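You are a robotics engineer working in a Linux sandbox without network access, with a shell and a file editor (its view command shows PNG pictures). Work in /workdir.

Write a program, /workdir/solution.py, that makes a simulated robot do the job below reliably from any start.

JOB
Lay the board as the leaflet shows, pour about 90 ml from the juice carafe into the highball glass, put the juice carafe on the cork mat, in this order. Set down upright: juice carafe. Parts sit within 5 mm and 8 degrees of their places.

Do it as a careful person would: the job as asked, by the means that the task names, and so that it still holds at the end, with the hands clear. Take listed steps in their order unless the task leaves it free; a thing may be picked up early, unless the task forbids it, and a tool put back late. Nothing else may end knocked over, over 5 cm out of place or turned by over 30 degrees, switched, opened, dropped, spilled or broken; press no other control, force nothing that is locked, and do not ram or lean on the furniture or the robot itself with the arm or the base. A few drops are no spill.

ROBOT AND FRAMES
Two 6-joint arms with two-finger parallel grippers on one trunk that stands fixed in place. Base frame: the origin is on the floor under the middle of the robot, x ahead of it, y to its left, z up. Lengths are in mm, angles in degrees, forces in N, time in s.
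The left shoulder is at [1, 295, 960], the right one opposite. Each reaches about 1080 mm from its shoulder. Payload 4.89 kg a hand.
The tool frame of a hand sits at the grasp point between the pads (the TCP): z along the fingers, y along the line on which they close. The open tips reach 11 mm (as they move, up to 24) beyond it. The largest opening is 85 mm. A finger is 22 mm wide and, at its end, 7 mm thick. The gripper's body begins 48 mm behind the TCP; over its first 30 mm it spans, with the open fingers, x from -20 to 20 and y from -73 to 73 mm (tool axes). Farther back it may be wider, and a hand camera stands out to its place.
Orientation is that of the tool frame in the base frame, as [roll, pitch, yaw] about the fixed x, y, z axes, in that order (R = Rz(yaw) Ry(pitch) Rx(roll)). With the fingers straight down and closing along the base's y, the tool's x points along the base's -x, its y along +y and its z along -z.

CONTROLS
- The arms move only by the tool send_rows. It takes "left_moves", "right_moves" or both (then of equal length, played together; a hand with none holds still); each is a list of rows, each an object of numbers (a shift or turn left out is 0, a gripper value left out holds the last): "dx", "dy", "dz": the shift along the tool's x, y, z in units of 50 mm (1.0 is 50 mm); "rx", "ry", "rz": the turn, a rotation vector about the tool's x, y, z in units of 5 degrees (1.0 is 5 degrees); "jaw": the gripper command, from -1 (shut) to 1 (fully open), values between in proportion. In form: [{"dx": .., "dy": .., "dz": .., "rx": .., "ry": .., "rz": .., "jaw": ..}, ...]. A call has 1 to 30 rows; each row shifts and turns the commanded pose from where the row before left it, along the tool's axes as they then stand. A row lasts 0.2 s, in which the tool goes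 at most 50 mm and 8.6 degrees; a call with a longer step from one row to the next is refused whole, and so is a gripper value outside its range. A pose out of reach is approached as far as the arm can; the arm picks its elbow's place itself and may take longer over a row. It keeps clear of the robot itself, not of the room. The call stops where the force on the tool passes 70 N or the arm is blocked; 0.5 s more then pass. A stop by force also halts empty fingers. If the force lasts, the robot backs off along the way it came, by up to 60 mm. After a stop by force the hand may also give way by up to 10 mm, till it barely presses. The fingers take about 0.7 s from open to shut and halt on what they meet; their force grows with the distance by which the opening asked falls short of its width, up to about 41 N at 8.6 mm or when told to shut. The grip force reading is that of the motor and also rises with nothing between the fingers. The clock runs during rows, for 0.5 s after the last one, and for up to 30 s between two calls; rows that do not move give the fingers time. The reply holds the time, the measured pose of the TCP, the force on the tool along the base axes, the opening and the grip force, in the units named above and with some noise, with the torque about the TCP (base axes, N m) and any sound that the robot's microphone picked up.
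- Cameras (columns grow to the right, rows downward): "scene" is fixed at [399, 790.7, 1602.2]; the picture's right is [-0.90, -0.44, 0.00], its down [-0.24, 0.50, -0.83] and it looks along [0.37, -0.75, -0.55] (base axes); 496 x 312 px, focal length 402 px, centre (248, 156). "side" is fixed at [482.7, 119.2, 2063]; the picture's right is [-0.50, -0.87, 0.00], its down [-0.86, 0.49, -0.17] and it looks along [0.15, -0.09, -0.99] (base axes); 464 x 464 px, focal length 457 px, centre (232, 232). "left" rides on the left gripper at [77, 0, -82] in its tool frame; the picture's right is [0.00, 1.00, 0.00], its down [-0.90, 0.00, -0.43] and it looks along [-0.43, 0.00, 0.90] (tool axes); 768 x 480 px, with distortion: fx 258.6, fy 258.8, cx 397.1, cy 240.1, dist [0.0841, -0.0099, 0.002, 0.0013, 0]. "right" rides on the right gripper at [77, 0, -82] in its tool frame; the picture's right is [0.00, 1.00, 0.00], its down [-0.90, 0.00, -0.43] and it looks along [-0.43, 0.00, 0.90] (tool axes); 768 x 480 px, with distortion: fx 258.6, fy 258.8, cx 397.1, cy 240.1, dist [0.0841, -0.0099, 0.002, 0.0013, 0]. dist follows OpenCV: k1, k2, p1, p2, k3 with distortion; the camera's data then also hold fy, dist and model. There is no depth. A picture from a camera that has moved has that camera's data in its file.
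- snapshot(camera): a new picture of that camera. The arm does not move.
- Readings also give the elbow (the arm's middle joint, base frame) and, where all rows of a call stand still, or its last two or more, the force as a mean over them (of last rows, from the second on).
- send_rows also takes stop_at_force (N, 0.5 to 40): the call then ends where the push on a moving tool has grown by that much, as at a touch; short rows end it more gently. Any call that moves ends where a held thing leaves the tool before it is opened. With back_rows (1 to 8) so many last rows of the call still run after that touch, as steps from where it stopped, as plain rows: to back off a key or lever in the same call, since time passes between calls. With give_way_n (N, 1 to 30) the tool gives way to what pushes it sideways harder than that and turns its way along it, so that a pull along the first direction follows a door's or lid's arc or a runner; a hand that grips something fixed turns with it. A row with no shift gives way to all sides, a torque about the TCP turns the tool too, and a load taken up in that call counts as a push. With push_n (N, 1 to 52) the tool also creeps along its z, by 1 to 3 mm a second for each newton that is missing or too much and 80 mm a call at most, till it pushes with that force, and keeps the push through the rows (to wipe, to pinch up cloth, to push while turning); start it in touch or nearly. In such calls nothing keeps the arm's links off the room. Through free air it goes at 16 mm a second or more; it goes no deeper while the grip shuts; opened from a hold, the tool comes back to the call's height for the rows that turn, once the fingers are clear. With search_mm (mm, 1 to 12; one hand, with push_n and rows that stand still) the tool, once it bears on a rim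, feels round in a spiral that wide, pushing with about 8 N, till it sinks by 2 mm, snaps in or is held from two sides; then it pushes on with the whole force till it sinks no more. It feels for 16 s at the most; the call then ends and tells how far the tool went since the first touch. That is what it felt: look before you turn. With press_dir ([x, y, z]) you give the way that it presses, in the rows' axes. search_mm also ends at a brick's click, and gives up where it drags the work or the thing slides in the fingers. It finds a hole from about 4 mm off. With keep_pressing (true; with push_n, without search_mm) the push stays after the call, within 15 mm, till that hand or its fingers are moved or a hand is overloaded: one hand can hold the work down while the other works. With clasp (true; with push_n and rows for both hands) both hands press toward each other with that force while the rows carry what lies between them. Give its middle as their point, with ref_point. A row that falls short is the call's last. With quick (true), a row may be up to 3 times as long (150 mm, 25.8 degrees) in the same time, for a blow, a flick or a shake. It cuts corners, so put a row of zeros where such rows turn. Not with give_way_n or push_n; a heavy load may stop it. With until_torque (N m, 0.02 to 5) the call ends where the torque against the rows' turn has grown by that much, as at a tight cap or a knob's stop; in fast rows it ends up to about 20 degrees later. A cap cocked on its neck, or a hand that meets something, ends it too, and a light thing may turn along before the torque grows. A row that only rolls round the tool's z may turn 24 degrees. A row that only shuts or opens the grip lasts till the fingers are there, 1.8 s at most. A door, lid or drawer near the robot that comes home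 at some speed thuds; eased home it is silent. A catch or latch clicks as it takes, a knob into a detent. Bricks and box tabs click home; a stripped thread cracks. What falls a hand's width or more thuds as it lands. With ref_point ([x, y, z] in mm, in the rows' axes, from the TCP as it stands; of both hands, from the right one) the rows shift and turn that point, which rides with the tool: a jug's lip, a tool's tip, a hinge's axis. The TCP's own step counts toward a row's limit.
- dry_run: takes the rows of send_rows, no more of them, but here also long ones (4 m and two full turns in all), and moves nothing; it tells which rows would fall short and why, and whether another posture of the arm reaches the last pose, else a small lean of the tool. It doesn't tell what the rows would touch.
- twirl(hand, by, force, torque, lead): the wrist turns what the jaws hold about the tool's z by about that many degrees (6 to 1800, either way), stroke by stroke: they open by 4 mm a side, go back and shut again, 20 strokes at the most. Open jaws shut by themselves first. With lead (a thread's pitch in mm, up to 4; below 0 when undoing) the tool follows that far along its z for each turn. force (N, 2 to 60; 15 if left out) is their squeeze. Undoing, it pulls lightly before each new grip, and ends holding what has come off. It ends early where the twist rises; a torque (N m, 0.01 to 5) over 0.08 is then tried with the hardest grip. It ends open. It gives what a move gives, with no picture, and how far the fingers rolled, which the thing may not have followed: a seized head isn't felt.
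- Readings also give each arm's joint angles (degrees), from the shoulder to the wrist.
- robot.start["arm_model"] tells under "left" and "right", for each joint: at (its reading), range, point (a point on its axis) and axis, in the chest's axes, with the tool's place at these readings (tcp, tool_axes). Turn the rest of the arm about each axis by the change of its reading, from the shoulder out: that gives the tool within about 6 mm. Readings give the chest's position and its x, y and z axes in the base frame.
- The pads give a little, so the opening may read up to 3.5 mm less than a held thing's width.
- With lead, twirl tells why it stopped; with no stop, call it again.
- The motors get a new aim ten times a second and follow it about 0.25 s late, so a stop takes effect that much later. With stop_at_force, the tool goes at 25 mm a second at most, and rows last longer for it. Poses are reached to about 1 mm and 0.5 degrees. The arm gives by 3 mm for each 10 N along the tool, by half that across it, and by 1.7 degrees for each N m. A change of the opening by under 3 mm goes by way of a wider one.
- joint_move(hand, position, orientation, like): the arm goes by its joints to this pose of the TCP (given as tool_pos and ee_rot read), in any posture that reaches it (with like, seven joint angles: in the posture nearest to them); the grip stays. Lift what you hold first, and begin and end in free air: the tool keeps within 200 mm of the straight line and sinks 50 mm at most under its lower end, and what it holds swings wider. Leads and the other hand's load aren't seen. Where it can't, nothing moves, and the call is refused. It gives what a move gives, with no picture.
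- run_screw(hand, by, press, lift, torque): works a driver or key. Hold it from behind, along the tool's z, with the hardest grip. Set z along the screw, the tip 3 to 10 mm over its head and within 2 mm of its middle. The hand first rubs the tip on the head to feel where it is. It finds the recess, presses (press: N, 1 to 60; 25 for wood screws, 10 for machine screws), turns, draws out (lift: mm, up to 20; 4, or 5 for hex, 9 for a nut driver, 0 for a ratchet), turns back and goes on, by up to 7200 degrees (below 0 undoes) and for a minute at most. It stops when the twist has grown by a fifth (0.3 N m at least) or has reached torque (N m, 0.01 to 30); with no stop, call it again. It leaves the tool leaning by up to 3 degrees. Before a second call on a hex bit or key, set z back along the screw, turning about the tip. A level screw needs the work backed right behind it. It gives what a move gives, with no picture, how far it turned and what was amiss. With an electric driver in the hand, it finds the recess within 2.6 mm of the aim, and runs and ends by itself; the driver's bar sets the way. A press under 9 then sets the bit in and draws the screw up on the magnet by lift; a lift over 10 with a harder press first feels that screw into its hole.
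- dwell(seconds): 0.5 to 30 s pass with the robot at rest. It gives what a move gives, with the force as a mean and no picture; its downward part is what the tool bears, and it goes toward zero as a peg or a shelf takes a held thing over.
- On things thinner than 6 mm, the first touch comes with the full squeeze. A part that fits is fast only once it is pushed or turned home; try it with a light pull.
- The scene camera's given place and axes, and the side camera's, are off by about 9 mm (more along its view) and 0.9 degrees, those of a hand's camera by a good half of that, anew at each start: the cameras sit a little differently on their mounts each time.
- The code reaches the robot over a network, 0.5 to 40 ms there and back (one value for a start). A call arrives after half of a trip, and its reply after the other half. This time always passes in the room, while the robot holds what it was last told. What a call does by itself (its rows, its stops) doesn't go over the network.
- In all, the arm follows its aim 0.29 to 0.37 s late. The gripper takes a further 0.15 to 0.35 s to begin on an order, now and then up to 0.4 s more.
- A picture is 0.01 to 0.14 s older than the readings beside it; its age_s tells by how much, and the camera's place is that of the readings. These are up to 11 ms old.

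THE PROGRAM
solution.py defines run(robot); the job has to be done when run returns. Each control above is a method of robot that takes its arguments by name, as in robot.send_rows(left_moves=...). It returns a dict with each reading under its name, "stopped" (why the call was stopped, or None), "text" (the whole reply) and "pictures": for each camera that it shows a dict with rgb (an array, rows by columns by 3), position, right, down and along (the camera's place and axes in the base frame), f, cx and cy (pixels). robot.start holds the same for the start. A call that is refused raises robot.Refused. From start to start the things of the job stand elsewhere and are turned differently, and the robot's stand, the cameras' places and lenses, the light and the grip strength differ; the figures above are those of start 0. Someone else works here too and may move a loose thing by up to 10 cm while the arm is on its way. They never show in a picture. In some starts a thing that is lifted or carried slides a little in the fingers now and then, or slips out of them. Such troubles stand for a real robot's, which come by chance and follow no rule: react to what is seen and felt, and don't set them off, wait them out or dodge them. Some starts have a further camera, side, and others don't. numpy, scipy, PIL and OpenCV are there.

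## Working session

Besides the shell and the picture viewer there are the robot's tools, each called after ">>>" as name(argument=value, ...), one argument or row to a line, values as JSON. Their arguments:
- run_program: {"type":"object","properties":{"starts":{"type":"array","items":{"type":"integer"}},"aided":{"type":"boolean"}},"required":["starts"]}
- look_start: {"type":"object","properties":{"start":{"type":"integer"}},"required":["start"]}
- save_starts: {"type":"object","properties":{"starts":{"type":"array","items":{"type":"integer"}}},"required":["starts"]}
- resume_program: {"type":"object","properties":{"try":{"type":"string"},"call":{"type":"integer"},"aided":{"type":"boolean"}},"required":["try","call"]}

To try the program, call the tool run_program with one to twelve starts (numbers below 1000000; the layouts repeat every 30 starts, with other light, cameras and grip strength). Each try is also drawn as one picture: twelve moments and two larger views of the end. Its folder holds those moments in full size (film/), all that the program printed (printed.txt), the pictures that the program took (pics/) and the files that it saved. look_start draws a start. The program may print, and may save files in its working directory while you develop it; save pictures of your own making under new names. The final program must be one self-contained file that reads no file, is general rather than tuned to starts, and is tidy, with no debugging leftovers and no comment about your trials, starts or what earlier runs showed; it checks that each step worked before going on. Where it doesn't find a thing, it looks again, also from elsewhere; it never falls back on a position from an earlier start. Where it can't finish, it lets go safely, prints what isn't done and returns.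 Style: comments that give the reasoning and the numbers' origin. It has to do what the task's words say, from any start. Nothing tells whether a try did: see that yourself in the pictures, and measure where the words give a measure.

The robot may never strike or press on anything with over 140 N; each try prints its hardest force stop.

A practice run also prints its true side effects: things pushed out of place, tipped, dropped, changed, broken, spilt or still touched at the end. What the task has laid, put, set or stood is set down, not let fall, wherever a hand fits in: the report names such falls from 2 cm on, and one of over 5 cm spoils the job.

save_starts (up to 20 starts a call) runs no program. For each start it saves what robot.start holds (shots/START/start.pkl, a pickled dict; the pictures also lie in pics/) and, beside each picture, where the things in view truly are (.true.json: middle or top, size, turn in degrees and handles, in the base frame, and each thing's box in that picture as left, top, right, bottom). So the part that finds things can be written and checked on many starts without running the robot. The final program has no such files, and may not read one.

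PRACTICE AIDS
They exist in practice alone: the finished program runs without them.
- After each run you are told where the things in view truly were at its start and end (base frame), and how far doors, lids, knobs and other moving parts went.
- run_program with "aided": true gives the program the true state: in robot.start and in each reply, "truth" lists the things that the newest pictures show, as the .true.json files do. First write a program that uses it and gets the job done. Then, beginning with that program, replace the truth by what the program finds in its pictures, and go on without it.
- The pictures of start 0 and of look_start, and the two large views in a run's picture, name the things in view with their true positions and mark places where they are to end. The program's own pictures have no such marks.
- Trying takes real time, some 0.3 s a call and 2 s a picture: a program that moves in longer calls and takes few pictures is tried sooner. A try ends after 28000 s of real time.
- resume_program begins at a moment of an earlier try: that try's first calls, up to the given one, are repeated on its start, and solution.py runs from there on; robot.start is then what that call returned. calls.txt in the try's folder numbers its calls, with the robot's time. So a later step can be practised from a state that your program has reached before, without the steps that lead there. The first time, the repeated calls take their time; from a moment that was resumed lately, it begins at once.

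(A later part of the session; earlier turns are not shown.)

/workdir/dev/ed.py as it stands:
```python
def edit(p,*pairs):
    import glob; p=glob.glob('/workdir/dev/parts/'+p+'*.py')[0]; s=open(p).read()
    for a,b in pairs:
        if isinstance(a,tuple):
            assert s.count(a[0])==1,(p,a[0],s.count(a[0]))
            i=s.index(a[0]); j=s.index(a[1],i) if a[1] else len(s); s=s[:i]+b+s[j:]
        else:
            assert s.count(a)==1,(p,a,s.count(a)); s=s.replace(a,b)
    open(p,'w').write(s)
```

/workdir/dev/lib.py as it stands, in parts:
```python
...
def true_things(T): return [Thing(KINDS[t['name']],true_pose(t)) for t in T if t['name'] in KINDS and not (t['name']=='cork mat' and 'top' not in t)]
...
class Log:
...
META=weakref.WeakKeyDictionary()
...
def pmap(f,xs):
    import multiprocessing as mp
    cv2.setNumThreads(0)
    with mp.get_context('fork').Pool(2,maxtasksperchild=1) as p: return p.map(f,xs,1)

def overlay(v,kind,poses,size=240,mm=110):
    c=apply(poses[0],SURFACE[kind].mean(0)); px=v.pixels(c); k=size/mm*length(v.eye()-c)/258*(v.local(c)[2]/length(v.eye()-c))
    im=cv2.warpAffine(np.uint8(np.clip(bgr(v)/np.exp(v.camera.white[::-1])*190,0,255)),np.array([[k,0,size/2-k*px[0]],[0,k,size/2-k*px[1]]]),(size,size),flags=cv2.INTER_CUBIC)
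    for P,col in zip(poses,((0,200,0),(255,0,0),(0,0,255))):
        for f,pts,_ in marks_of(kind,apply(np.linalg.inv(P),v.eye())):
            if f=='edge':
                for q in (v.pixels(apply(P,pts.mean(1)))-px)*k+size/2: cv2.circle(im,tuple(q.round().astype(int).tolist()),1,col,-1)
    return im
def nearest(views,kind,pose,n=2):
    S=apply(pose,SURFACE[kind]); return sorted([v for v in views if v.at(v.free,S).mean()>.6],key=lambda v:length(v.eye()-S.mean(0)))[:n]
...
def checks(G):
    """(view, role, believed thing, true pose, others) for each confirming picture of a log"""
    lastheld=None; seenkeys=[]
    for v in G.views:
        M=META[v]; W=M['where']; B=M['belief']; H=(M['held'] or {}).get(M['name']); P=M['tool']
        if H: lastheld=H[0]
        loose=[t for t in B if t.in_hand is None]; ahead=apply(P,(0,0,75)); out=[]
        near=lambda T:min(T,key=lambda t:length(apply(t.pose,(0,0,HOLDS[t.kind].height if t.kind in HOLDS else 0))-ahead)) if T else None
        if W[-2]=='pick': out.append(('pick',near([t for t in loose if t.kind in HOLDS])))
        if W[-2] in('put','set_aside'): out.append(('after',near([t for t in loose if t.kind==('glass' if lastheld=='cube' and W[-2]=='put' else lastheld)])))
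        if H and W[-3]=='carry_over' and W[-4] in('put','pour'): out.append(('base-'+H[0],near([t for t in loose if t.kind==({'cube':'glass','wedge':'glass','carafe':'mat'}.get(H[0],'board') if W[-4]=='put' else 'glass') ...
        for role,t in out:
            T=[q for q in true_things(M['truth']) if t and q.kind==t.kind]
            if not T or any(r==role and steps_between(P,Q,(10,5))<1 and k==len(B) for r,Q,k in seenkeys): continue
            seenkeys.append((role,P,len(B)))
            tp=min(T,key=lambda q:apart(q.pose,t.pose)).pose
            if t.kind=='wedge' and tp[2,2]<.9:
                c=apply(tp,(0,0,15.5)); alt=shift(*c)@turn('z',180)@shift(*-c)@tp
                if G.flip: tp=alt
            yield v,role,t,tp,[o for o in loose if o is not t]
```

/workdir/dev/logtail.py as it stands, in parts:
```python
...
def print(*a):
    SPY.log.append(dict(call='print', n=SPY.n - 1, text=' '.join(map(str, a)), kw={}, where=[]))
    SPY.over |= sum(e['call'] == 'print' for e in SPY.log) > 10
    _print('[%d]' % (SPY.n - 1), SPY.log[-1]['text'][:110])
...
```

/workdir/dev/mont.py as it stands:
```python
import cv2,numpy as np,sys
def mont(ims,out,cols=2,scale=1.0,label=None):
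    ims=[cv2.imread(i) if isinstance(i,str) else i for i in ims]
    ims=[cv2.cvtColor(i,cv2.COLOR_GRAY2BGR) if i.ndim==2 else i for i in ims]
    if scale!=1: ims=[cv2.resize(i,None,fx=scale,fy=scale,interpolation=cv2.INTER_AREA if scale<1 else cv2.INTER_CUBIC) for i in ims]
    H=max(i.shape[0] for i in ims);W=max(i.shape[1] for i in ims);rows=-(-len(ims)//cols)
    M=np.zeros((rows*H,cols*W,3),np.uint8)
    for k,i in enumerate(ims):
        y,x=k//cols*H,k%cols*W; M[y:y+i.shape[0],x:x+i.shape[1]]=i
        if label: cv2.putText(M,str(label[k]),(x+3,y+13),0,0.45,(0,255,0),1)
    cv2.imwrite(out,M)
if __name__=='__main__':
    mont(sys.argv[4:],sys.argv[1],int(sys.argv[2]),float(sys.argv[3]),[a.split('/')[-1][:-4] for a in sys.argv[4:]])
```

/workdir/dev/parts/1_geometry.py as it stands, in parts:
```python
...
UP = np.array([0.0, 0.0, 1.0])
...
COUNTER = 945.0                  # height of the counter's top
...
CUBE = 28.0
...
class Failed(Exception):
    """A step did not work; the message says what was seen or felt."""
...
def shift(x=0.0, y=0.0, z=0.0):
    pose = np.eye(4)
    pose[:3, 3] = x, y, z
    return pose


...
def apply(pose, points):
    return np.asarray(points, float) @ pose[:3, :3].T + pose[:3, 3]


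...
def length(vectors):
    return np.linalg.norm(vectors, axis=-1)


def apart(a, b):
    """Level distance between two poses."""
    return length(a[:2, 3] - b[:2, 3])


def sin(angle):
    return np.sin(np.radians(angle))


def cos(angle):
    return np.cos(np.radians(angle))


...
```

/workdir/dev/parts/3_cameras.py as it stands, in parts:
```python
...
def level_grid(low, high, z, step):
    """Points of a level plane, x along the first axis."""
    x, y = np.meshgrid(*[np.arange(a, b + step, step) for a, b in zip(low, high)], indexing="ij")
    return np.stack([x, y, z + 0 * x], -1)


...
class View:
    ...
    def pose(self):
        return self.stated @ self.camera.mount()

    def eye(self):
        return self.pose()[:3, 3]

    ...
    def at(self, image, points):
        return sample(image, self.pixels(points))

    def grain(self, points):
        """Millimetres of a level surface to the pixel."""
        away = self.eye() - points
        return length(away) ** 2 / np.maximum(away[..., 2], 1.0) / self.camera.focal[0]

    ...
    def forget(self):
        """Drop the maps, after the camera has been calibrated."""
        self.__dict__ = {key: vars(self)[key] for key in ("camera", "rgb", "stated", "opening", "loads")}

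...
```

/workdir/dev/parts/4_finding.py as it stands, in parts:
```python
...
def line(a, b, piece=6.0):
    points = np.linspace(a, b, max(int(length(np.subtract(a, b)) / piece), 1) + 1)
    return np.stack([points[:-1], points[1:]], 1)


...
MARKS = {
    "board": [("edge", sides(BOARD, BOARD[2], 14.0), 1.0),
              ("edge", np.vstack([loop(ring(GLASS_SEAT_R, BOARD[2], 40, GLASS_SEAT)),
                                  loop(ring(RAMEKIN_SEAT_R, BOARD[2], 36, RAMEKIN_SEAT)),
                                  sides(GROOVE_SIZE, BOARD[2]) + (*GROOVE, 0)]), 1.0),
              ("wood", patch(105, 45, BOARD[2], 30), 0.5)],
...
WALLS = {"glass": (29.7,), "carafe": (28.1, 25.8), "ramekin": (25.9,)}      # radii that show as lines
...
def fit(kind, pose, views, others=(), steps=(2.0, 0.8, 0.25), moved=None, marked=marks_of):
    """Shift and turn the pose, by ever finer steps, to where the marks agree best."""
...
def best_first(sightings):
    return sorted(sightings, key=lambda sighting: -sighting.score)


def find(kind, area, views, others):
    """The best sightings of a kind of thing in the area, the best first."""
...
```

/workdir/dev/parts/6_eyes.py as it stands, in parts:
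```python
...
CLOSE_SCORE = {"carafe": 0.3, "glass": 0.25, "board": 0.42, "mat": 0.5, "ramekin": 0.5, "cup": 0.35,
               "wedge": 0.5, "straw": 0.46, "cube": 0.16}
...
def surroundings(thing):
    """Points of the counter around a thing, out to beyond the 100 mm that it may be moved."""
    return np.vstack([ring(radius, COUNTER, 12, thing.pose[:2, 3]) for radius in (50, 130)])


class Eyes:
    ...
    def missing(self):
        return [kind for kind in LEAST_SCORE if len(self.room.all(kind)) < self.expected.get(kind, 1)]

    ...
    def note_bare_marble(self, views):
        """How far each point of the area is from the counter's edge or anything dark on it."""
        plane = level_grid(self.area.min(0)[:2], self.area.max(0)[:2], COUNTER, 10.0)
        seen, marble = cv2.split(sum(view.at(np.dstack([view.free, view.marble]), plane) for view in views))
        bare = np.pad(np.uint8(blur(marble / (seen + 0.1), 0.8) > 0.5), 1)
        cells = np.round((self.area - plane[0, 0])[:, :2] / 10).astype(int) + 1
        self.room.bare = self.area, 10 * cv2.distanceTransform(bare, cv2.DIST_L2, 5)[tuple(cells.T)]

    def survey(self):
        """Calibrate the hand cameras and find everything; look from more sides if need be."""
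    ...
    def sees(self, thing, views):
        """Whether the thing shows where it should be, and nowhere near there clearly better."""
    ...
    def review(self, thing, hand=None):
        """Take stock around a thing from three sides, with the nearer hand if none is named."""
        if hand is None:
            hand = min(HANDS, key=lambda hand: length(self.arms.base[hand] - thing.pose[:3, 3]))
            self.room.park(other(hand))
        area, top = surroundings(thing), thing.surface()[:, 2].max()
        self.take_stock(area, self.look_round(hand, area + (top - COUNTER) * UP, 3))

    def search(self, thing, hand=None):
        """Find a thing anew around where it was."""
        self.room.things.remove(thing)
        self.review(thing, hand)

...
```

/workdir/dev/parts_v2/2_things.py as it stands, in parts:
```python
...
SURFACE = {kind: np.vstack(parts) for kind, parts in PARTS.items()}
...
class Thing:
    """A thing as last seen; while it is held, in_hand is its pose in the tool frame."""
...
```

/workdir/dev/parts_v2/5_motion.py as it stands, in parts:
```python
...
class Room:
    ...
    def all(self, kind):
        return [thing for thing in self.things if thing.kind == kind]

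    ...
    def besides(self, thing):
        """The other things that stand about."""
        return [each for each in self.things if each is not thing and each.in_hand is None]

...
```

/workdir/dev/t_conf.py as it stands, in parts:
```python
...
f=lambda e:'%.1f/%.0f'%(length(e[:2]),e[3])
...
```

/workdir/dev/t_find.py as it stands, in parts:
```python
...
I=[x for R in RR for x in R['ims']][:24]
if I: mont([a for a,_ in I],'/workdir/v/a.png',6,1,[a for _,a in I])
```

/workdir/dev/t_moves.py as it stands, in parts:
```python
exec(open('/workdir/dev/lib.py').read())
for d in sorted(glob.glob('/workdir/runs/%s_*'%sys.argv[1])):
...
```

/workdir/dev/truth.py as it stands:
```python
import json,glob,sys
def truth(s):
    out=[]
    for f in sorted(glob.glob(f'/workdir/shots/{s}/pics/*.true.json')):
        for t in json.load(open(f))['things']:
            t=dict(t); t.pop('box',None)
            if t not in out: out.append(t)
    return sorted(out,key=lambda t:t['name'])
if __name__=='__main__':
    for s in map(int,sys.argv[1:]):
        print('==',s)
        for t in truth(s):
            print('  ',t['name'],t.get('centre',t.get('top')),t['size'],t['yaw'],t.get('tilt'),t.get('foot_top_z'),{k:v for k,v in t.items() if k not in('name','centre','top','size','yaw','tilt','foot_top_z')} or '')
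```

```bash
cd /workdir; cat > dev/t_cube.py <<'E'
exec(open('/workdir/dev/lib.py').read())
def one(d):
    G=Log(d); first=[v for v in G.views if v not in G.survey]
    B=[t for t in (META[first[0]]['belief'] if first and META[first[0]]['belief'] else G.things) if t.kind!='cube']
    B+=[t for t in G.things if t.kind=='wedge' and not any(b.kind=='wedge' for b in B)]
    T=[t for t in G.things if t.kind=='cube']; S=find('cube',G.area,G.survey[:12],B); keep=[]
    for s in S:
        if all(apart(s.pose,k.pose)>25 for k in keep): keep.append(s)
    tr=[max([s.score for s in keep if apart(s.pose,t.pose)<5],default=0) for t in T]
    fa=[s for s in keep if min(apart(s.pose,t.pose) for t in T)>=5][:2]
    ims=[]
    for t,x in zip(T,tr):
        if x<.2: ims+=[overlay(v,'cube',[t.pose],200,110) for v in nearest(G.survey,'cube',t.pose,2)]
    for s in fa:
        if s.score>.17: ims+=[overlay(v,'cube',[s.pose]*3,200,110) for v in nearest(G.survey,'cube',s.pose,2)]
    return '%s n%d true %s false %s'%(d[-2:],len(G.survey),['%.2f'%x+(' %s fit %.2f'%(t.pose[:3,3].round(),fit('cube',t.pose,G.survey,B).score) if x<.2 else '') for x,t in zip(tr,T)],['%.2f'%s.score+(' %s'%s.pose[:3,3].round() if s.score>.17 else '') for s in fa]),ims
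R=pmap(one,sorted(sum([glob.glob('/workdir/runs/%s*'%a) for a in sys.argv[1:]],[])))
for r,_ in R: print(r.replace("'",''))
ims=sum([i for _,i in R],[])
while len(ims)%8: ims.append(0*ims[0])
if ims: cv2.imwrite('/workdir/v/a.png',np.vstack([np.hstack(ims[i:i+8]) for i in range(0,len(ims),8)]))
E
time python3 dev/t_cube.py 016
```

```text
68 n12 true [0.37, 0.41, 0.40, 0.19 [887. 245. 945.] fit 0.19] false [0.20 [417. 106. 945.], 0.15]
69 n12 true [0.29, 0.42, 0.30, 0.41] false [0.14, 0.09]
70 n12 true [0.40, 0.43, 0.41, 0.38] false [0.18 [715. 432. 949.], 0.18 [1032. -155.  945.]]
72 n12 true [0.38, 0.13 [847. 238. 949.] fit 0.12, 0.38, 0.44] false [0.20 [1007. -255.  945.], 0.15]
74 n12 true [0.35, 0.38, 0.36, 0.35] false [0.15, 0.15]
75 n12 true [0.35, 0.38, 0.43, 0.39] false [0.20 [ 961. -217.  945.], 0.13]
77 n12 true [0.33, 0.40, 0.28, 0.39] false [0.18 [ 974. -265.  945.], 0.15]
78 n12 true [0.35, 0.39, 0.38, 0.35] false [0.15, 0.13]
79 n12 true [0.28, 0.33, 0.33, 0.34] false [0.12, 0.09]
80 n12 true [0.36, 0.31, 0.37, 0.19 [910. 304. 945.] fit 0.25] false [0.22 [ 993. -213.  945.], 0.19 [417.  83. 945.]]
82 n12 true [0.44, 0.32, 0.43, 0.25] false [0.17 [ 452. -115.  945.], 0.15]
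83 n12 true [0.35, 0.37, 0.22, 0.36] false [0.17, 0.17]
real	0m56.749s
user	1m45.397s
sys	0m3.869s
```

View /workdir/v/a.png

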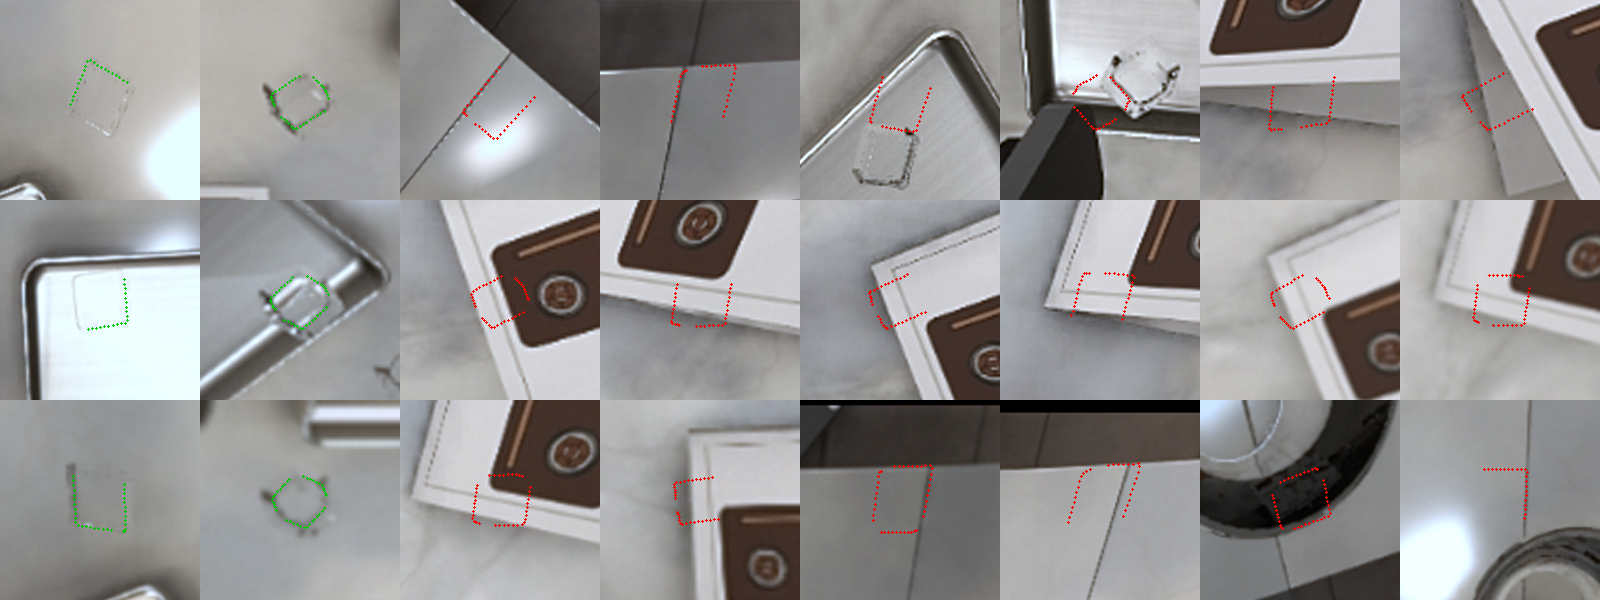

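```bash
cd /workdir; cat > /tmp/a.py <<'E'
exec(open('/workdir/dev/lib.py').read())
def one(d):
    G=Log(d); groups=[]; prev=False; R=[]
    for v in G.views:
        lr='look_round' in META[v]['where']
        if lr and (not prev or len(groups[-1])==3): groups.append([])
        if lr: groups[-1].append(v)
        prev=lr
    for g in groups:
        M=META[g[0]]; B=[t for t in M['belief'] if t.in_hand is None and t.kind!='cube']
        for t in true_things(M['truth']):
            if t.kind=='cube' and t.pose[2,3]<952:
                dist=[length(v.eye()-t.pose[:3,3]) for v in g]
                if np.median(dist)<420:
                    s=fit('cube',t.pose,g,B); one=[fit('cube',s.pose,[v],B,(.4,)) for v in g]
                    R.append('%s:%d %.2f '%(d[-2:],M['n'],s.score)+' '.join('%.2f(%.0f,%.0f°)'%(o.score,x,np.degrees(np.arccos((v.eye()-t.pose[:3,3])[2]/x))) for o,x,v in zip(one,dist,g) if o.seen>.5))
        for v in g: v.forget()
    return R
R=sum(pmap(one,sorted(glob.glob('/workdir/runs/016_*'))),[])
R.sort(key=lambda r:float(r.split()[1])); print(len(R),[r.split()[1][2:] for r in R]); print('\n'.join(R[:14]))
E
python3 /tmp/a.py | tr -d "'"; cat dev/t_conf.py
```

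```text
69 [00, 00, 00, 00, 19, 19, 23, 24, 27, 27, 27, 27, 28, 28, 28, 29, 30, 31, 31, 32, 32, 33, 35, 35, 36, 36, 36, 36, 36, 36, 36, 37, 37, 37, 37, 37, 37, 37, 38, 38, 38, 38, 39, 39, 40, 40, 40, 41, 41, 41, 41, 41, 42, 43, 43, 43, 44, 44, 45, 46, 46, 46, 47, 47, 47, 48, 48, 48, 50]
70:63 0.00 
77:42 0.00 
77:42 0.00 
79:42 0.00 
72:42 0.19 
80:42 0.19 0.35(392,25°) 0.04(292,5°) 0.20(337,33°)
79:42 0.23 0.20(374,48°) 0.16(245,23°)
75:116 0.24 0.28(320,21°) 0.31(317,39°) 0.05(323,1°)
75:131 0.27 0.28(355,19°) 0.20(317,32°) 0.21(409,51°)
78:42 0.27 0.27(431,35°) 0.23(315,24°)
80:42 0.27 0.23(381,21°) 0.32(414,45°) 0.10(444,51°)
83:75 0.27 0.22(325,38°) 0.08(331,2°) 0.45(318,34°)
68:136 0.28 0.33(403,28°) 0.23(338,30°) 0.21(292,4°)
70:42 0.28 0.33(398,27°) 0.34(325,27°) 0.13(293,7°)
exec(open('/workdir/dev/lib.py').read())
def one(d):
    G=Log(d); R=[]; rng=np.random.default_rng(0)
    for v,role,t,tp,others in checks(G):
        A=fit(t.kind,t.pose,[v],others,(0.4,)); B=fit(t.kind,t.pose,[v],others)
        F=[]
        for a in range(0,360,60):
            r=rng.uniform(14,60); f=fit(t.kind,shift(r*cos(a),r*sin(a))@t.pose,[v],others); F.append(f.score)
        R.append((t.kind,role,d[-2:],META[v]['n'],A.seen,A.score,B.score,max(F),err(t.kind,t.pose,tp),err(t.kind,A.pose,tp),err(t.kind,B.pose,tp))); v.forget()
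    return R
R=sum(pmap(one,sorted(glob.glob('/workdir/runs/%s_*'%sys.argv[1]))),[])
f=lambda e:'%.1f/%.0f'%(length(e[:2]),e[3])
for r in sorted(R,key=lambda r:r[:4]):
    if len(sys.argv)<3 or r[0] in sys.argv[2]: print('%s %s %s:%d seen%.2f A%.2f B%.2f F%.2f'%r[:8],*map(f,r[8:]))
```

```bash
cd /workdir; cat > dev/t_sees.py <<'E'
exec(open('/workdir/dev/lib.py').read())
def one(d):
    G=Log(d); R=[]
    for v,role,t,tp,others in checks(G):
        if len(sys.argv)>2 and t.kind not in sys.argv[2]: continue
        A=fit(t.kind,t.pose,[v],others,(0.4,)); B=fit(t.kind,t.pose,[v],others); F=find(t.kind,surroundings(t),[v],others)
        r=best_first([B,*F])[0]; e=v.eye()-t.pose[:3,3]
        gone=[fit(t.kind,shift(30*cos(a),30*sin(a))@t.pose,[v],others,(.4,)).score for a in range(0,360,60)]
        R.append(dict(kind=t.kind,role=role,at='%s:%d'%(d[-2:],META[v]['n']),seen=A.seen,A=A.score,R=r.score,Rseen=r.seen,Roff=r.pose[:3,3]-t.pose[:3,3],err=apart(t.pose,tp),ang=np.degrees(np.arccos(e[2]/length(e))),gone=gone)); v.forget()
    return R
R=sum(pmap(one,sorted(glob.glob('/workdir/runs/%s_*'%sys.argv[1]))),[]); pickle.dump(R,open('/tmp/sees.pkl','wb'))
for key in sorted({(r['kind'],r['role']) for r in R}):
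    Q=[r for r in R if (r['kind'],r['role'])==key]; A=[r['A'] for r in Q]
    print(*key,len(Q),'A',np.percentile(A,(0,10,50)),'seen',np.percentile([r['seen'] for r in Q],(0,50)),'gone',np.percentile(sum([r['gone'] for r in Q],[]),(50,90,100)))
    for r in Q:
        if r['A']<max(CLOSE_SCORE[r['kind']],r['R']-.07): print('    %s A%.2f seen%.2f R%.2f seen%.2f off%s err%.1f ang%.0f'%(r['at'],r['A'],r['seen'],r['R'],r['Rseen'],r['Roff'].round(),r['err'],r['ang']))
E
time python3 dev/t_sees.py 016
```

```text
board base-glass 13 A [0.4  0.42 0.55] seen [0.4  0.56] gone [0.15 0.24 0.48]
    70:60 A0.40 seen0.49 R0.40 seen0.49 off[0. 0. 0.] err0.4 ang21
    78:60 A0.40 seen0.40 R0.41 seen0.41 off[1. 0. 0.] err0.6 ang20
board base-ramekin 12 A [0.51 0.51 0.65] seen [0.44 0.58] gone [0.19 0.29 0.4 ]
board base-straw 9 A [0.   0.   0.48] seen [0.   0.37] gone [0.17 0.28 0.48]
    78:375 A0.00 seen0.00 R0.22 seen0.37 off[-12. -52.   0.] err0.2 ang35
    79:250 A0.00 seen0.00 R0.20 seen0.56 off[ 53. -38.   0.] err0.3 ang35
    82:359 A0.00 seen0.00 R0.40 seen0.40 off[  4. -20.   0.] err0.6 ang35
    83:270 A0.00 seen0.00 R0.17 seen0.46 off[128.   2.   0.] err0.2 ang24
carafe after 8 A [0.24 0.26 0.39] seen [1. 1.] gone [0.04 0.14 0.19]
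    68:342 A0.24 seen1.00 R0.23 seen1.00 off[-1. -1.  0.] err1.3 ang34
    79:322 A0.28 seen1.00 R0.40 seen1.00 off[-1.  3.  0.] err1.6 ang33
    83:360 A0.33 seen1.00 R0.40 seen1.00 off[ 1. -3.  0.] err1.5 ang33
carafe pick 9 A [0.5  0.51 0.57] seen [1. 1.] gone [0.11 0.16 0.22]
cube pick 51 A [0.01 0.28 0.36] seen [0.43 1.  ] gone [0.03 0.16 0.3 ]
    68:83 A0.01 seen1.00 R0.16 seen0.60 off[26.  8.  0.] err266.2 ang35
    72:92 A0.27 seen1.00 R0.38 seen1.00 off[ 2. -1.  0.] err0.6 ang34
    72:126 A0.38 seen1.00 R0.53 seen1.00 off[-94.  24.   4.] err0.7 ang37
    75:113 A0.33 seen1.00 R0.50 seen0.37 off[  -1. -122.    0.] err0.4 ang23
    75:128 A0.32 seen0.43 R0.47 seen0.50 off[-1.  3.  0.] err86.0 ang30
    75:142 A0.32 seen1.00 R0.48 seen0.31 off[  81. -118.    0.] err1.1 ang24
    75:175 A0.39 seen1.00 R0.47 seen0.41 off[  17. -112.    0.] err0.6 ang13
    77:131 A0.21 seen1.00 R0.41 seen0.59 off[-124.  -60.    0.] err0.5 ang36
    78:127 A0.14 seen0.61 R0.21 seen0.67 off[-2.  4.  0.] err0.9 ang14
    82:106 A0.32 seen1.00 R0.43 seen1.00 off[-95.  -8.   0.] err0.7 ang23
    83:72 A0.31 seen1.00 R0.43 seen0.44 off[  32. -131.    0.] err0.5 ang21
cup after 1 A [0.55 0.55 0.55] seen [1. 1.] gone [0.03 0.06 0.06]
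cup pick 1 A [0.51 0.51 0.51] seen [1. 1.] gone [0.05 0.11 0.16]
glass after 57 A [0.27 0.36 0.46] seen [1. 1.] gone [0.02 0.09 0.2 ]
    68:68 A0.54 seen1.00 R0.61 seen1.00 off[1. 1. 0.] err1.3 ang16
    74:69 A0.37 seen1.00 R0.55 seen1.00 off[1. 2. 0.] err1.9 ang7
glass base-carafe 9 A [0. 0. 0.] seen [0. 0.] gone [0.   0.15 0.22]
    68:313 A0.00 seen0.00 R0.19 seen1.00 off[ -44. -128.  -15.] err0.9 ang45
    74:309 A0.00 seen0.00 R0.10 seen1.00 off[-111.  -11.  -15.] err0.4 ang45
    75:458 A0.17 seen0.00 R0.19 seen0.00 off[-7.  9.  0.] err0.5 ang46
    77:244 A0.00 seen0.00 R0.24 seen1.00 off[-82.  19. -15.] err0.4 ang45
    78:418 A0.00 seen0.00 R0.16 seen0.38 off[-78. -26.   0.] err0.6 ang46
    82:403 A0.00 seen0.00 R0.10 seen1.00 off[-100.  -78.  -15.] err0.6 ang45
    83:331 A0.00 seen0.00 R0.19 seen0.47 off[64. 59.  0.] err0.3 ang44
glass base-cube 46 A [0.3  0.34 0.43] seen [0.32 0.65] gone [0.02 0.1  0.18]
    82:81 A0.30 seen0.67 R0.42 seen0.67 off[-1. -2.  0.] err2.7 ang15
glass base-wedge 13 A [0.17 0.18 0.49] seen [0.11 0.8 ] gone [0.03 0.08 0.15]
    69:162 A0.17 seen0.14 R0.14 seen0.81 off[-13.  54.   7.] err0.4 ang15
    75:217 A0.24 seen0.15 R0.14 seen0.72 off[-30.  38.   7.] err0.4 ang15
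    82:187 A0.17 seen0.14 R0.18 seen0.15 off[-1.  0.  0.] err0.6 ang14
    83:210 A0.25 seen0.11 R0.25 seen0.11 off[0. 0. 0.] err0.4 ang19
glass pick 12 A [0.44 0.48 0.56] seen [1. 1.] gone [0.04 0.09 0.13]
mat base-carafe 7 A [0.68 0.7  0.74] seen [0.63 0.67] gone [0.23 0.4  0.48]
ramekin after 8 A [0.62 0.63 0.71] seen [1. 1.] gone [0.   0.05 0.11]
    74:209 A0.65 seen1.00 R0.76 seen1.00 off[-2.  1.  0.] err2.2 ang23
    75:364 A0.62 seen1.00 R0.82 seen1.00 off[-2.  0.  0.] err2.0 ang24
    82:334 A0.63 seen1.00 R0.78 seen1.00 off[1. 2. 0.] err2.2 ang23
ramekin pick 10 A [0.66 0.69 0.74] seen [1. 1.] gone [0.07 0.11 0.17]
straw after 10 A [0.53 0.58 0.64] seen [0.85 1.  ] gone [0.09 0.44 0.55]
    74:259 A0.63 seen1.00 R0.72 seen1.00 off[ 1. -5.  7.] err1.0 ang27
straw pick 11 A [0.55 0.56 0.59] seen [0.8 0.8] gone [0.07 0.2  0.49]
wedge after 12 A [0.6  0.64 0.69] seen [0.7  0.76] gone [0.03 0.1  0.29]
wedge pick 14 A [0.43 0.61 0.74] seen [0.69 0.76] gone [0.02 0.08 0.1 ]
    79:171 A0.43 seen0.69 R0.68 seen0.72 off[-2. -3.  0.] err2.9 ang34
real	1m48.518s
user	3m25.882s
sys	0m3.534s
```

```bash
cd /workdir; cat > /tmp/a.py <<'E'
exec(open('/workdir/dev/lib.py').read())
def one(d):
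    G=Log(d); groups=[]; prev=False; R=[]
    for v in G.views:
        lr='look_round' in META[v]['where']
        if lr and (not prev or len(groups[-1])==3): groups.append([])
        if lr: groups[-1].append(v)
        prev=lr
    for g in groups:
        M=META[g[0]]; B=[t for t in M['belief'] if t.in_hand is None and t.kind!='cube']
        T=[]
        for v in g:
            for t in true_things(META[v]['truth']):
                if not any(o.kind==t.kind and apart(o.pose,t.pose)<10 for o in T): T.append(t)
        held=[H[0] for H in M['held'].values() if H]
        B+=[t for t in T if t.kind!='cube' and t.kind not in held and not any(b.kind==t.kind for b in B)]
        C=[t for t in T if t.kind=='cube' and t.pose[2,3]<952]
        P=level_grid((300,-600),(1000,600),COUNTER,20.).reshape(-1,3)
        w=np.prod([v.at(v.free,P[None])[0]/v.grain(P) for v in g],0); c=(P*w[:,None]**4).sum(0)/(w**4).sum()
        for s in find('cube',surroundings(Thing('cube',shift(*c))),g,B+C)[:1]:
            R.append((s.score,'%s:%d %.2f seen%.2f %s '%(d[-2:],M['n'],s.score,s.seen,s.pose[:3,3].round())+' '.join('%.2f/%.1f'%fit('cube',s.pose,[v],B+C,(.01,))[:2] for v in g),[overlay(v,'cube',[s.pose]*3,170,110) for v in g]))
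        for v in g: v.forget()
    return R
R=sum(pmap(one,sorted(glob.glob('/workdir/runs/016_*'))),[])
R.sort(key=lambda r:-r[0]); print(len(R),[int(100*r[0]) for r in R]); print('\n'.join(r[1] for r in R[:9]))
ims=sum([r[2] for r in R[:9] if len(r[2])==3],[]); cv2.imwrite('/workdir/v/a.png',np.vstack([np.hstack(ims[i:i+9]) for i in range(0,len(ims)-8,9)]))
E
python3 /tmp/a.py | tr -d "'"
```

```text
61 [36, 33, 30, 27, 26, 26, 22, 22, 18, 17, 17, 16, 16, 16, 16, 15, 15, 15, 15, 15, 15, 15, 14, 14, 14, 14, 14, 13, 13, 13, 13, 12, 12, 12, 12, 11, 11, 11, 11, 10, 10, 10, 10, 10, 9, 9, 9, 9, 9, 9, 8, 8, 8, 8, 7, 7, 6, 6, 6, 5, 5]
80:42 0.37 seen0.67 [625.  91. 945.] 0.13/0.7 0.42/0.5 0.00/0.0
69:42 0.34 seen1.00 [641.  16. 945.] 0.18/1.0 0.39/1.0 0.00/0.0
75:131 0.31 seen1.00 [779.  17. 945.] -0.00/1.0 0.45/1.0 0.00/0.0
82:109 0.27 seen0.48 [675. -85. 945.] 0.32/0.5 0.00/0.0 0.00/0.0
79:174 0.26 seen0.40 [892. 172. 945.] 0.37/0.3 0.00/0.0 0.17/0.5
75:116 0.26 seen0.81 [642.  -7. 945.] 0.00/0.0 0.19/0.5 0.24/0.8
68:136 0.22 seen0.95 [816. 115. 945.] 0.31/1.0 -0.00/0.1 0.00/0.4
74:262 0.22 seen0.78 [575.   5. 945.] 0.11/0.8 0.34/0.5 0.01/0.5
75:42 0.19 seen1.00 [656.  12. 945.] 0.00/0.0 0.27/1.0 -0.02/1.0
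```

View /workdir/v/a.png

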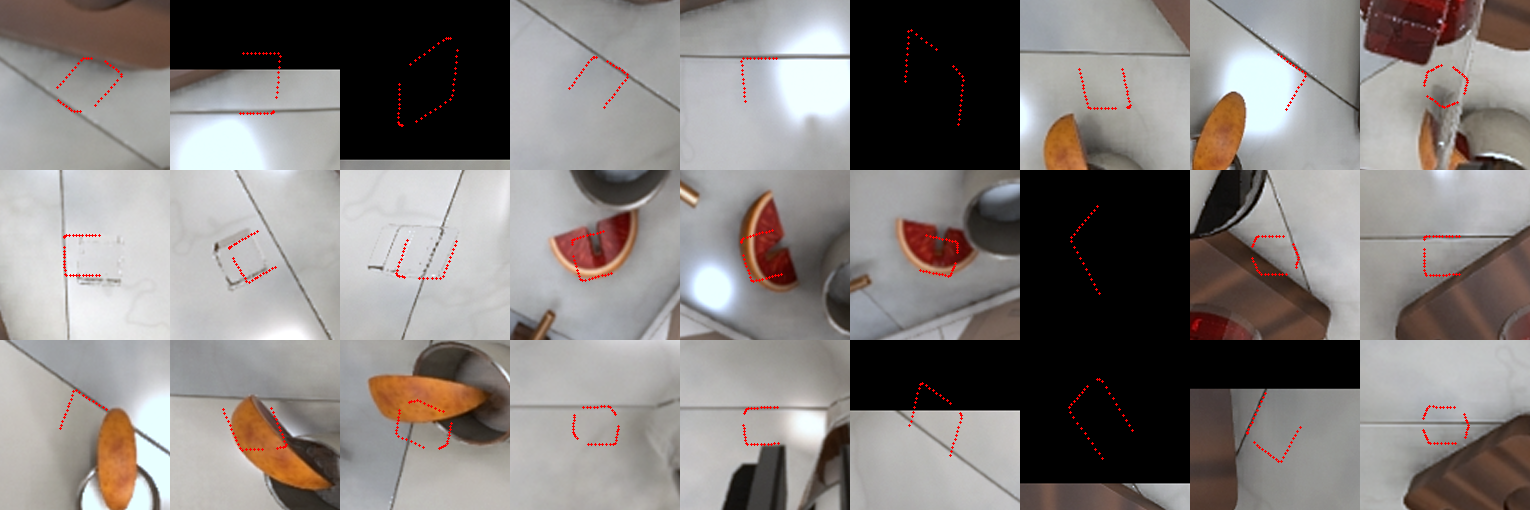

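```bash
cd /workdir; cp /tmp/a.py dev/t_cubefalse.py; cat > /tmp/e.py <<'E'
import sys; sys.path.insert(0,'/workdir/dev')
from ed import edit
edit('4',
('''    """Through each face show the cube's far edges, drawn nearer by refraction (index 1.5)."""
    half, lines = CUBE / 2, []''','''    """Through each face show the cube's far edges, drawn nearer by refraction (index 1.5).

    A line that runs on past the cube, as the counter's seam does, counts against it."""
    half, lines, onward = CUBE / 2, [], []'''),
(('''            lines += [line(corner, corner - (10 + v)''','def wedge_marks'),'''            for way, off in ((second, v), (first, u)):
                lines.append(line(corner, corner - (10 + off) * way, 2.0))
                onward += [line(corner + (24 * end - off) * way, corner + (36 * end - off) * way, 3.0)
                           for end in (-1, 1)]
    lines, onward = np.vstack(lines), np.vstack(onward)
    return [("edge", lines, 1.0), ("streaks", lines.mean(1), 1.0), ("edge", onward, -2.0)]


'''),
('''    views = [view for view in views if view.at(view.free, apply(pose, SURFACE[kind])).any()]
''','''    outline = apply(pose, MARKS[kind][0][1])
    views = [view for view in views if view.at(view.free, outline).any()]
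'''))
E
python3 /tmp/e.py;  python3 dev/t_cubefalse.py | tr -d "'"; python3 dev/t_cube.py 016 015
```

```text
61 [31, 29, 29, 27, 25, 22, 22, 21, 21, 19, 19, 18, 18, 18, 17, 17, 17, 17, 17, 17, 17, 16, 16, 16, 16, 16, 15, 15, 15, 15, 15, 15, 14, 14, 14, 14, 14, 14, 14, 13, 13, 13, 13, 12, 12, 12, 12, 12, 12, 12, 12, 11, 11, 11, 11, 9, 8, 8, 8, 7, 6]
80:42 0.32 seen0.66 [626.  90. 945.] 0.12/0.7 0.37/0.6 0.00/0.0
79:174 0.29 seen0.45 [893. 173. 945.] 0.35/0.3 0.04/0.0 0.23/0.5
75:131 0.29 seen1.00 [781.  16. 945.] 0.01/1.0 0.44/1.0 -0.05/0.0
72:129 0.27 seen0.77 [818. 155. 949.] 0.00/0.0 0.04/0.4 0.14/0.5
69:42 0.25 seen1.00 [641.  15. 945.] 0.05/1.0 0.33/1.0 0.00/0.0
82:190 0.23 seen1.00 [749. -84. 945.] 0.03/1.0 0.04/1.0 0.39/1.0
74:262 0.22 seen0.79 [574.   5. 945.] 0.13/0.8 0.33/0.5 0.02/0.4
82:109 0.22 seen0.52 [676. -86. 945.] 0.20/0.5 0.01/0.1 0.00/0.0
82:84 0.22 seen1.00 [ 665. -351.  945.] 0.01/1.0 0.00/0.0 0.32/1.0
61 n12 true [0.24, 0.38, 0.19 [737. 260. 945.] fit 0.18, 0.32] false [0.21 [ 979. -200.  945.], 0.12]
63 n12 true [0.29, 0.36, 0.36, 0.48] false [0.13, 0.11]
64 n12 true [0.39, 0.31, 0.40, 0.43] false [0.12, 0.11]
66 n24 true [0.30, 0.35, 0.24, 0.30] false [0.14, 0.14]
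67 n12 true [0.30, 0.39, 0.40, 0.33] false [0.12, 0.12]
73 n12 true [0.28, 0.37, 0.26, 0.29] false [0.22 [924. 190. 945.], 0.16]
68 n12 true [0.36, 0.40, 0.38, 0.20] false [0.20 [417. 106. 945.], 0.14]
69 n12 true [0.27, 0.42, 0.31, 0.40] false [0.15, 0.11]
70 n12 true [0.40, 0.43, 0.42, 0.40] false [0.14, 0.12]
72 n12 true [0.36, 0.15 [847. 238. 949.] fit 0.12, 0.39, 0.43] false [0.16, 0.13]
74 n12 true [0.39, 0.42, 0.36, 0.37] false [0.16, 0.14]
75 n12 true [0.37, 0.38, 0.41, 0.40] false [0.20 [ 955. -217.  945.], 0.16]
77 n12 true [0.34, 0.42, 0.28, 0.41] false [0.13, 0.12]
78 n12 true [0.34, 0.38, 0.41, 0.32] false [0.15, 0.12]
79 n12 true [0.30, 0.34, 0.31, 0.33] false [0.11, 0.11]
80 n12 true [0.33, 0.29, 0.36, 0.21] false [0.19 [440.  84. 945.], 0.12]
82 n12 true [0.46, 0.33, 0.44, 0.27] false [0.14, 0.13]
83 n12 true [0.35, 0.36, 0.22, 0.36] false [0.25 [939. 132. 945.], 0.15]
```

```bash
cd /workdir; sed -i 's/("edge", onward, -2.0)/("streaks", onward.mean(1), -2.0)/; s/(24 \* end - off) \* way, corner + (36 \* end - off)/(20 * end - off) * way, corner + (32 * end - off)/' dev/parts/4_finding.py;  python3 dev/t_cubefalse.py | tr -d "'"; python3 dev/t_cube.py 016 015
```

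```text
61 [30, 29, 27, 26, 26, 25, 24, 20, 19, 17, 17, 17, 15, 15, 15, 14, 14, 14, 14, 14, 14, 13, 13, 12, 12, 11, 11, 11, 11, 11, 11, 11, 10, 10, 10, 10, 10, 10, 10, 9, 9, 9, 9, 9, 9, 8, 8, 8, 8, 8, 7, 7, 7, 7, 7, 7, 6, 6, 6, 6, 5]
80:42 0.30 seen0.66 [621.  90. 945.] 0.10/0.7 0.35/0.5 0.00/0.0
69:42 0.30 seen1.00 [640.  16. 945.] 0.14/1.0 0.34/1.0 0.00/0.0
75:131 0.28 seen1.00 [779.  16. 945.] -0.00/1.0 0.41/1.0 0.00/0.0
79:174 0.27 seen0.48 [891. 171. 945.] 0.36/0.3 0.00/0.0 0.15/0.5
78:192 0.27 seen0.76 [683. 323. 945.] 0.03/0.4 0.26/0.8 0.06/0.3
75:116 0.25 seen0.66 [642.  -8. 945.] 0.00/0.0 0.13/0.5 0.29/0.6
82:109 0.25 seen0.53 [674. -85. 945.] 0.28/0.5 0.01/0.1 -0.02/0.0
82:43 0.20 seen1.00 [ 637. -108.  945.] 0.00/0.0 0.43/0.4 -0.01/1.0
74:341 0.19 seen1.00 [661. -12. 945.] 0.00/0.0 0.19/1.0 0.00/0.0
61 n12 true [0.23, 0.37, 0.21, 0.32] false [0.12, 0.11]
63 n12 true [0.29, 0.34, 0.35, 0.44] false [0.14, 0.13]
64 n12 true [0.37, 0.23, 0.41, 0.41] false [0.14, 0.08]
66 n24 true [0.31, 0.31, 0.28, 0.28] false [0.20 [891. 189. 945.], 0.12]
67 n12 true [0.30, 0.38, 0.39, 0.32] false [0.11, 0.08]
73 n12 true [0.31, 0.34, 0.24, 0.30] false [0.11, 0.11]
68 n12 true [0.35, 0.39, 0.34, 0.19 [887. 245. 945.] fit 0.18] false [0.15, 0.14]
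69 n12 true [0.26, 0.41, 0.27, 0.40] false [0.09, 0.08]
70 n12 true [0.38, 0.40, 0.40, 0.34] false [0.12, 0.12]
72 n12 true [0.34, 0.12 [847. 238. 949.] fit 0.13, 0.38, 0.38] false [0.15, 0.13]
74 n12 true [0.32, 0.38, 0.36, 0.35] false [0.13, 0.10]
75 n12 true [0.35, 0.36, 0.42, 0.36] false [0.13, 0.13]
77 n12 true [0.31, 0.37, 0.29, 0.37] false [0.13, 0.12]
78 n12 true [0.34, 0.39, 0.33, 0.31] false [0.11, 0.11]
79 n12 true [0.25, 0.31, 0.32, 0.33] false [0.12, 0.09]
80 n12 true [0.35, 0.31, 0.34, 0.19 [910. 304. 945.] fit 0.24] false [0.18 [416.  84. 945.], 0.13]
82 n12 true [0.41, 0.29, 0.40, 0.24] false [0.15, 0.11]
83 n12 true [0.35, 0.33, 0.21, 0.36] false [0.14, 0.11]
```

```bash
cd /workdir; cat > /tmp/e.py <<'E'
import sys; sys.path.insert(0,'/workdir/dev')
from ed import edit
edit('4',
('''    # A few marks agree by chance''','''    if kind == "cube":              # in one picture alone, any dark line can pass for ice
        sightings = [s for s in sightings if s.score > 0.08 and
                     sum(fit(kind, s.pose, [view], others, (0.1,)).score > 0.17 for view in views) > 1]
    # A few marks agree by chance'''))
E
python3 /tmp/e.py; for w in 2.0 0.0; do sed -i "s/onward.mean(1), -[0-9.]*)/onward.mean(1), -$w)/" dev/parts/4_finding.py; python3 dev/t_cubefalse.py | tr -d "'" | head -6; python3 dev/t_cube.py 016 015 | sed 's/0\.//g; s/true//; s/n12//'; done
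```

```text
2 [16, 13]
69:42 0.16 seen1.00 [752.  15. 945.] 0.24/1.0 0.19/1.0 -0.02/0.8
80:42 0.14 seen0.67 [847.  90. 945.] 0.16/0.2 0.32/0.3 -0.04/0.7
61   [00 [982. 288. 945.] fit 26, 37, 21, 32] false []
63   [29, 34, 35, 44] false []
64   [37, 23, 41, 41] false []
66 n24  [31, 31, 28, 00 [984. 274. 945.] fit 26] false []
67   [30, 38, 39, 32] false []
73   [31, 34, 24, 30] false []
68   [35, 39, 34, 00 [887. 245. 945.] fit 18] false [14]
69   [26, 41, 27, 40] false []
70   [38, 40, 40, 34] false []
72   [34, 00 [847. 238. 949.] fit 13, 38, 38] false []
74   [32, 38, 36, 35] false []
75   [35, 36, 42, 36] false []
77   [31, 37, 29, 37] false [13]
78   [34, 39, 33, 31] false []
79   [25, 31, 32, 33] false []
80   [35, 31, 34, 00 [91 304. 945.] fit 24] false []
82   [41, 29, 40, 24] false []
83   [35, 33, 21, 36] false []
5 [34, 33, 26, 26, 17]
80:42 0.35 seen0.55 [650.  90. 945.] 0.16/0.5 0.39/0.5 0.00/0.0
69:42 0.34 seen1.00 [641.  16. 945.] 0.18/1.0 0.39/1.0 0.00/0.0
79:174 0.26 seen0.40 [892. 172. 945.] 0.37/0.3 0.00/0.0 0.17/0.5
75:116 0.26 seen0.81 [642.  -7. 945.] 0.00/0.0 0.19/0.5 0.24/0.8
79:42 0.17 seen0.32 [895. 177. 945.] 0.19/0.1 0.08/0.1 0.23/0.3
61   [00 [982. 288. 945.] fit 22, 38, 22, 32] false []
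63   [29, 36, 36, 46] false []
64   [39, 24, 43, 44] false []
66 n24  [31, 33, 28, 00 [984. 274. 945.] fit 29] false []
67   [31, 40, 41, 34] false []
73   [32, 35, 29, 31] false []
68   [37, 41, 40, 19 [887. 245. 945.] fit 19] false [20 [417. 106. 945.], 15]
69   [29, 42, 30, 41] false []
70   [40, 43, 41, 38] false []
72   [38, 00 [847. 238. 949.] fit 12, 38, 44] false []
74   [35, 38, 36, 35] false [15]
75   [35, 38, 43, 39] false [13]
77   [33, 40, 28, 39] false [15]
78   [35, 39, 38, 35] false []
79   [28, 33, 33, 34] false []
80   [36, 31, 37, 00 [91 304. 945.] fit 25] false []
82   [44, 32, 43, 25] false []
83   [35, 37, 22, 36] false []Traceback (most recent call last):
  File "/workdir/dev/t_cubefalse.py", line 26, in <module>
    ims=sum([r[2] for r in R[:9] if len(r[2])==3],[]); cv2.imwrite('/workdir/v/a.png',np.vstack([np.hstack(ims[i:i+9]) for i in range(0,len(ims)-8,9)]))
                                                                                      ~~~~~~~~~^^^^^^^^^^^^^^^^^^^^^^^^^^^^^^^^^^^^^^^^^^^^^^^^^^^^^^^^
    return _nx.concatenate(arrs, 0, dtype=dtype, casting=casting)
           ~~~~~~~~~~~~~~~^^^^^^^^^^^^^^^^^^^^^^^^^^^^^^^^^^^^^^^
ValueError: need at least one array to concatenate
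```

```bash
cd /workdir; cat > /tmp/e.py <<'E'
import sys; sys.path.insert(0,'/workdir/dev')
from ed import edit
edit('4',
('onward.mean(1), -0.0)','onward.mean(1), -2.0)'),
(('    if kind == "cube":              # in one','def juice_level'),'''
    def weight(sighting):       # a few marks agree by chance more easily than all of them
        if kind == "cube" and sum(fit(kind, sighting.pose, [view], others, (0.1,)).score > 0.17
                                  for view in views) < 2:
            return 0.35         # in one picture alone, any dark line can pass for ice
        return min(sighting.seen + 0.4, 1.0)
    return best_first(s._replace(score=s.score * weight(s)) for s in sightings)


'''))
edit('6',
('''                self.note_bare_marble(views)
''','''                self.note_bare_marble(views)
                self.look_for_faint_ice(views)
'''),
('''    def survey(self):''','''    def look_for_faint_ice(self, views):
        """Far off or in a lamp's glare ice hardly shows, so its likeliest places get a closer look."""
        hints = find("cube", self.area, views, self.room.besides(None)) if "cube" in self.missing() else []
        for _ in range(4):
            if hints and "cube" in self.missing():
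                self.review(Thing("cube", hints[0].pose))
                hints = [hint for hint in hints if apart(hint.pose, hints[0].pose) > 60]

    def survey(self):'''),
('''        views = []
        while len(views) < count''','''        worth *= np.minimum(length(sides - UP) / 0.4, 1)    # from straight above, heights and ice do not show
        views = []
        while len(views) < count'''),
('{"carafe": 0.3, "glass": 0.25, "board": 0.42,','{"carafe": 0.22, "glass": 0.25, "board": 0.34,'),
('''        before, least = tool @ thing.in_hand, CLOSE_SCORE["glass" if thing.kind in WALLS else thing.kind]''',
 '''        before, least = tool @ thing.in_hand, 0.22 if thing.kind in WALLS else CLOSE_SCORE[thing.kind]'''))
edit('8',
('''        if plan is None:
            raise Failed(f"no grip''','''        if plan is None:
            self.eyes.search(thing)
            raise Failed(f"no grip'''))
E
python3 /tmp/e.py; sed -i "s/if W\[-4\]=='put' else 'glass')/if W[-4]=='put' else 'board')/" dev/lib.py; python3 dev/t_sees.py 016 board,cube
```

```text
board base-carafe 9 A [0.36 0.43 0.47] seen [0.37 0.5 ] gone [0.17 0.27 0.31]
board base-glass 13 A [0.4  0.42 0.55] seen [0.4  0.56] gone [0.15 0.24 0.48]
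board base-ramekin 12 A [0.51 0.51 0.65] seen [0.44 0.58] gone [0.19 0.29 0.4 ]
board base-straw 9 A [0.48 0.53 0.57] seen [0.25 0.39] gone [0.18 0.28 0.48]
cube pick 51 A [0.01 0.27 0.34] seen [0.43 1.  ] gone [0.03 0.15 0.3 ]
    68:83 A0.01 seen1.00 R0.06 seen0.73 off[ 29. -18.   0.] err266.2 ang35
    68:208 A0.33 seen1.00 R0.42 seen1.00 off[-1. -1.  0.] err1.3 ang36
    72:92 A0.27 seen1.00 R0.36 seen1.00 off[ 2. -1.  0.] err0.6 ang34
    75:128 A0.26 seen0.43 R0.51 seen0.43 off[0. 2. 0.] err86.0 ang30
    77:131 A0.21 seen1.00 R0.29 seen1.00 off[-0.  0.  0.] err0.5 ang36
    78:127 A0.14 seen0.61 R0.19 seen0.76 off[-1.  4.  0.] err0.9 ang14
```

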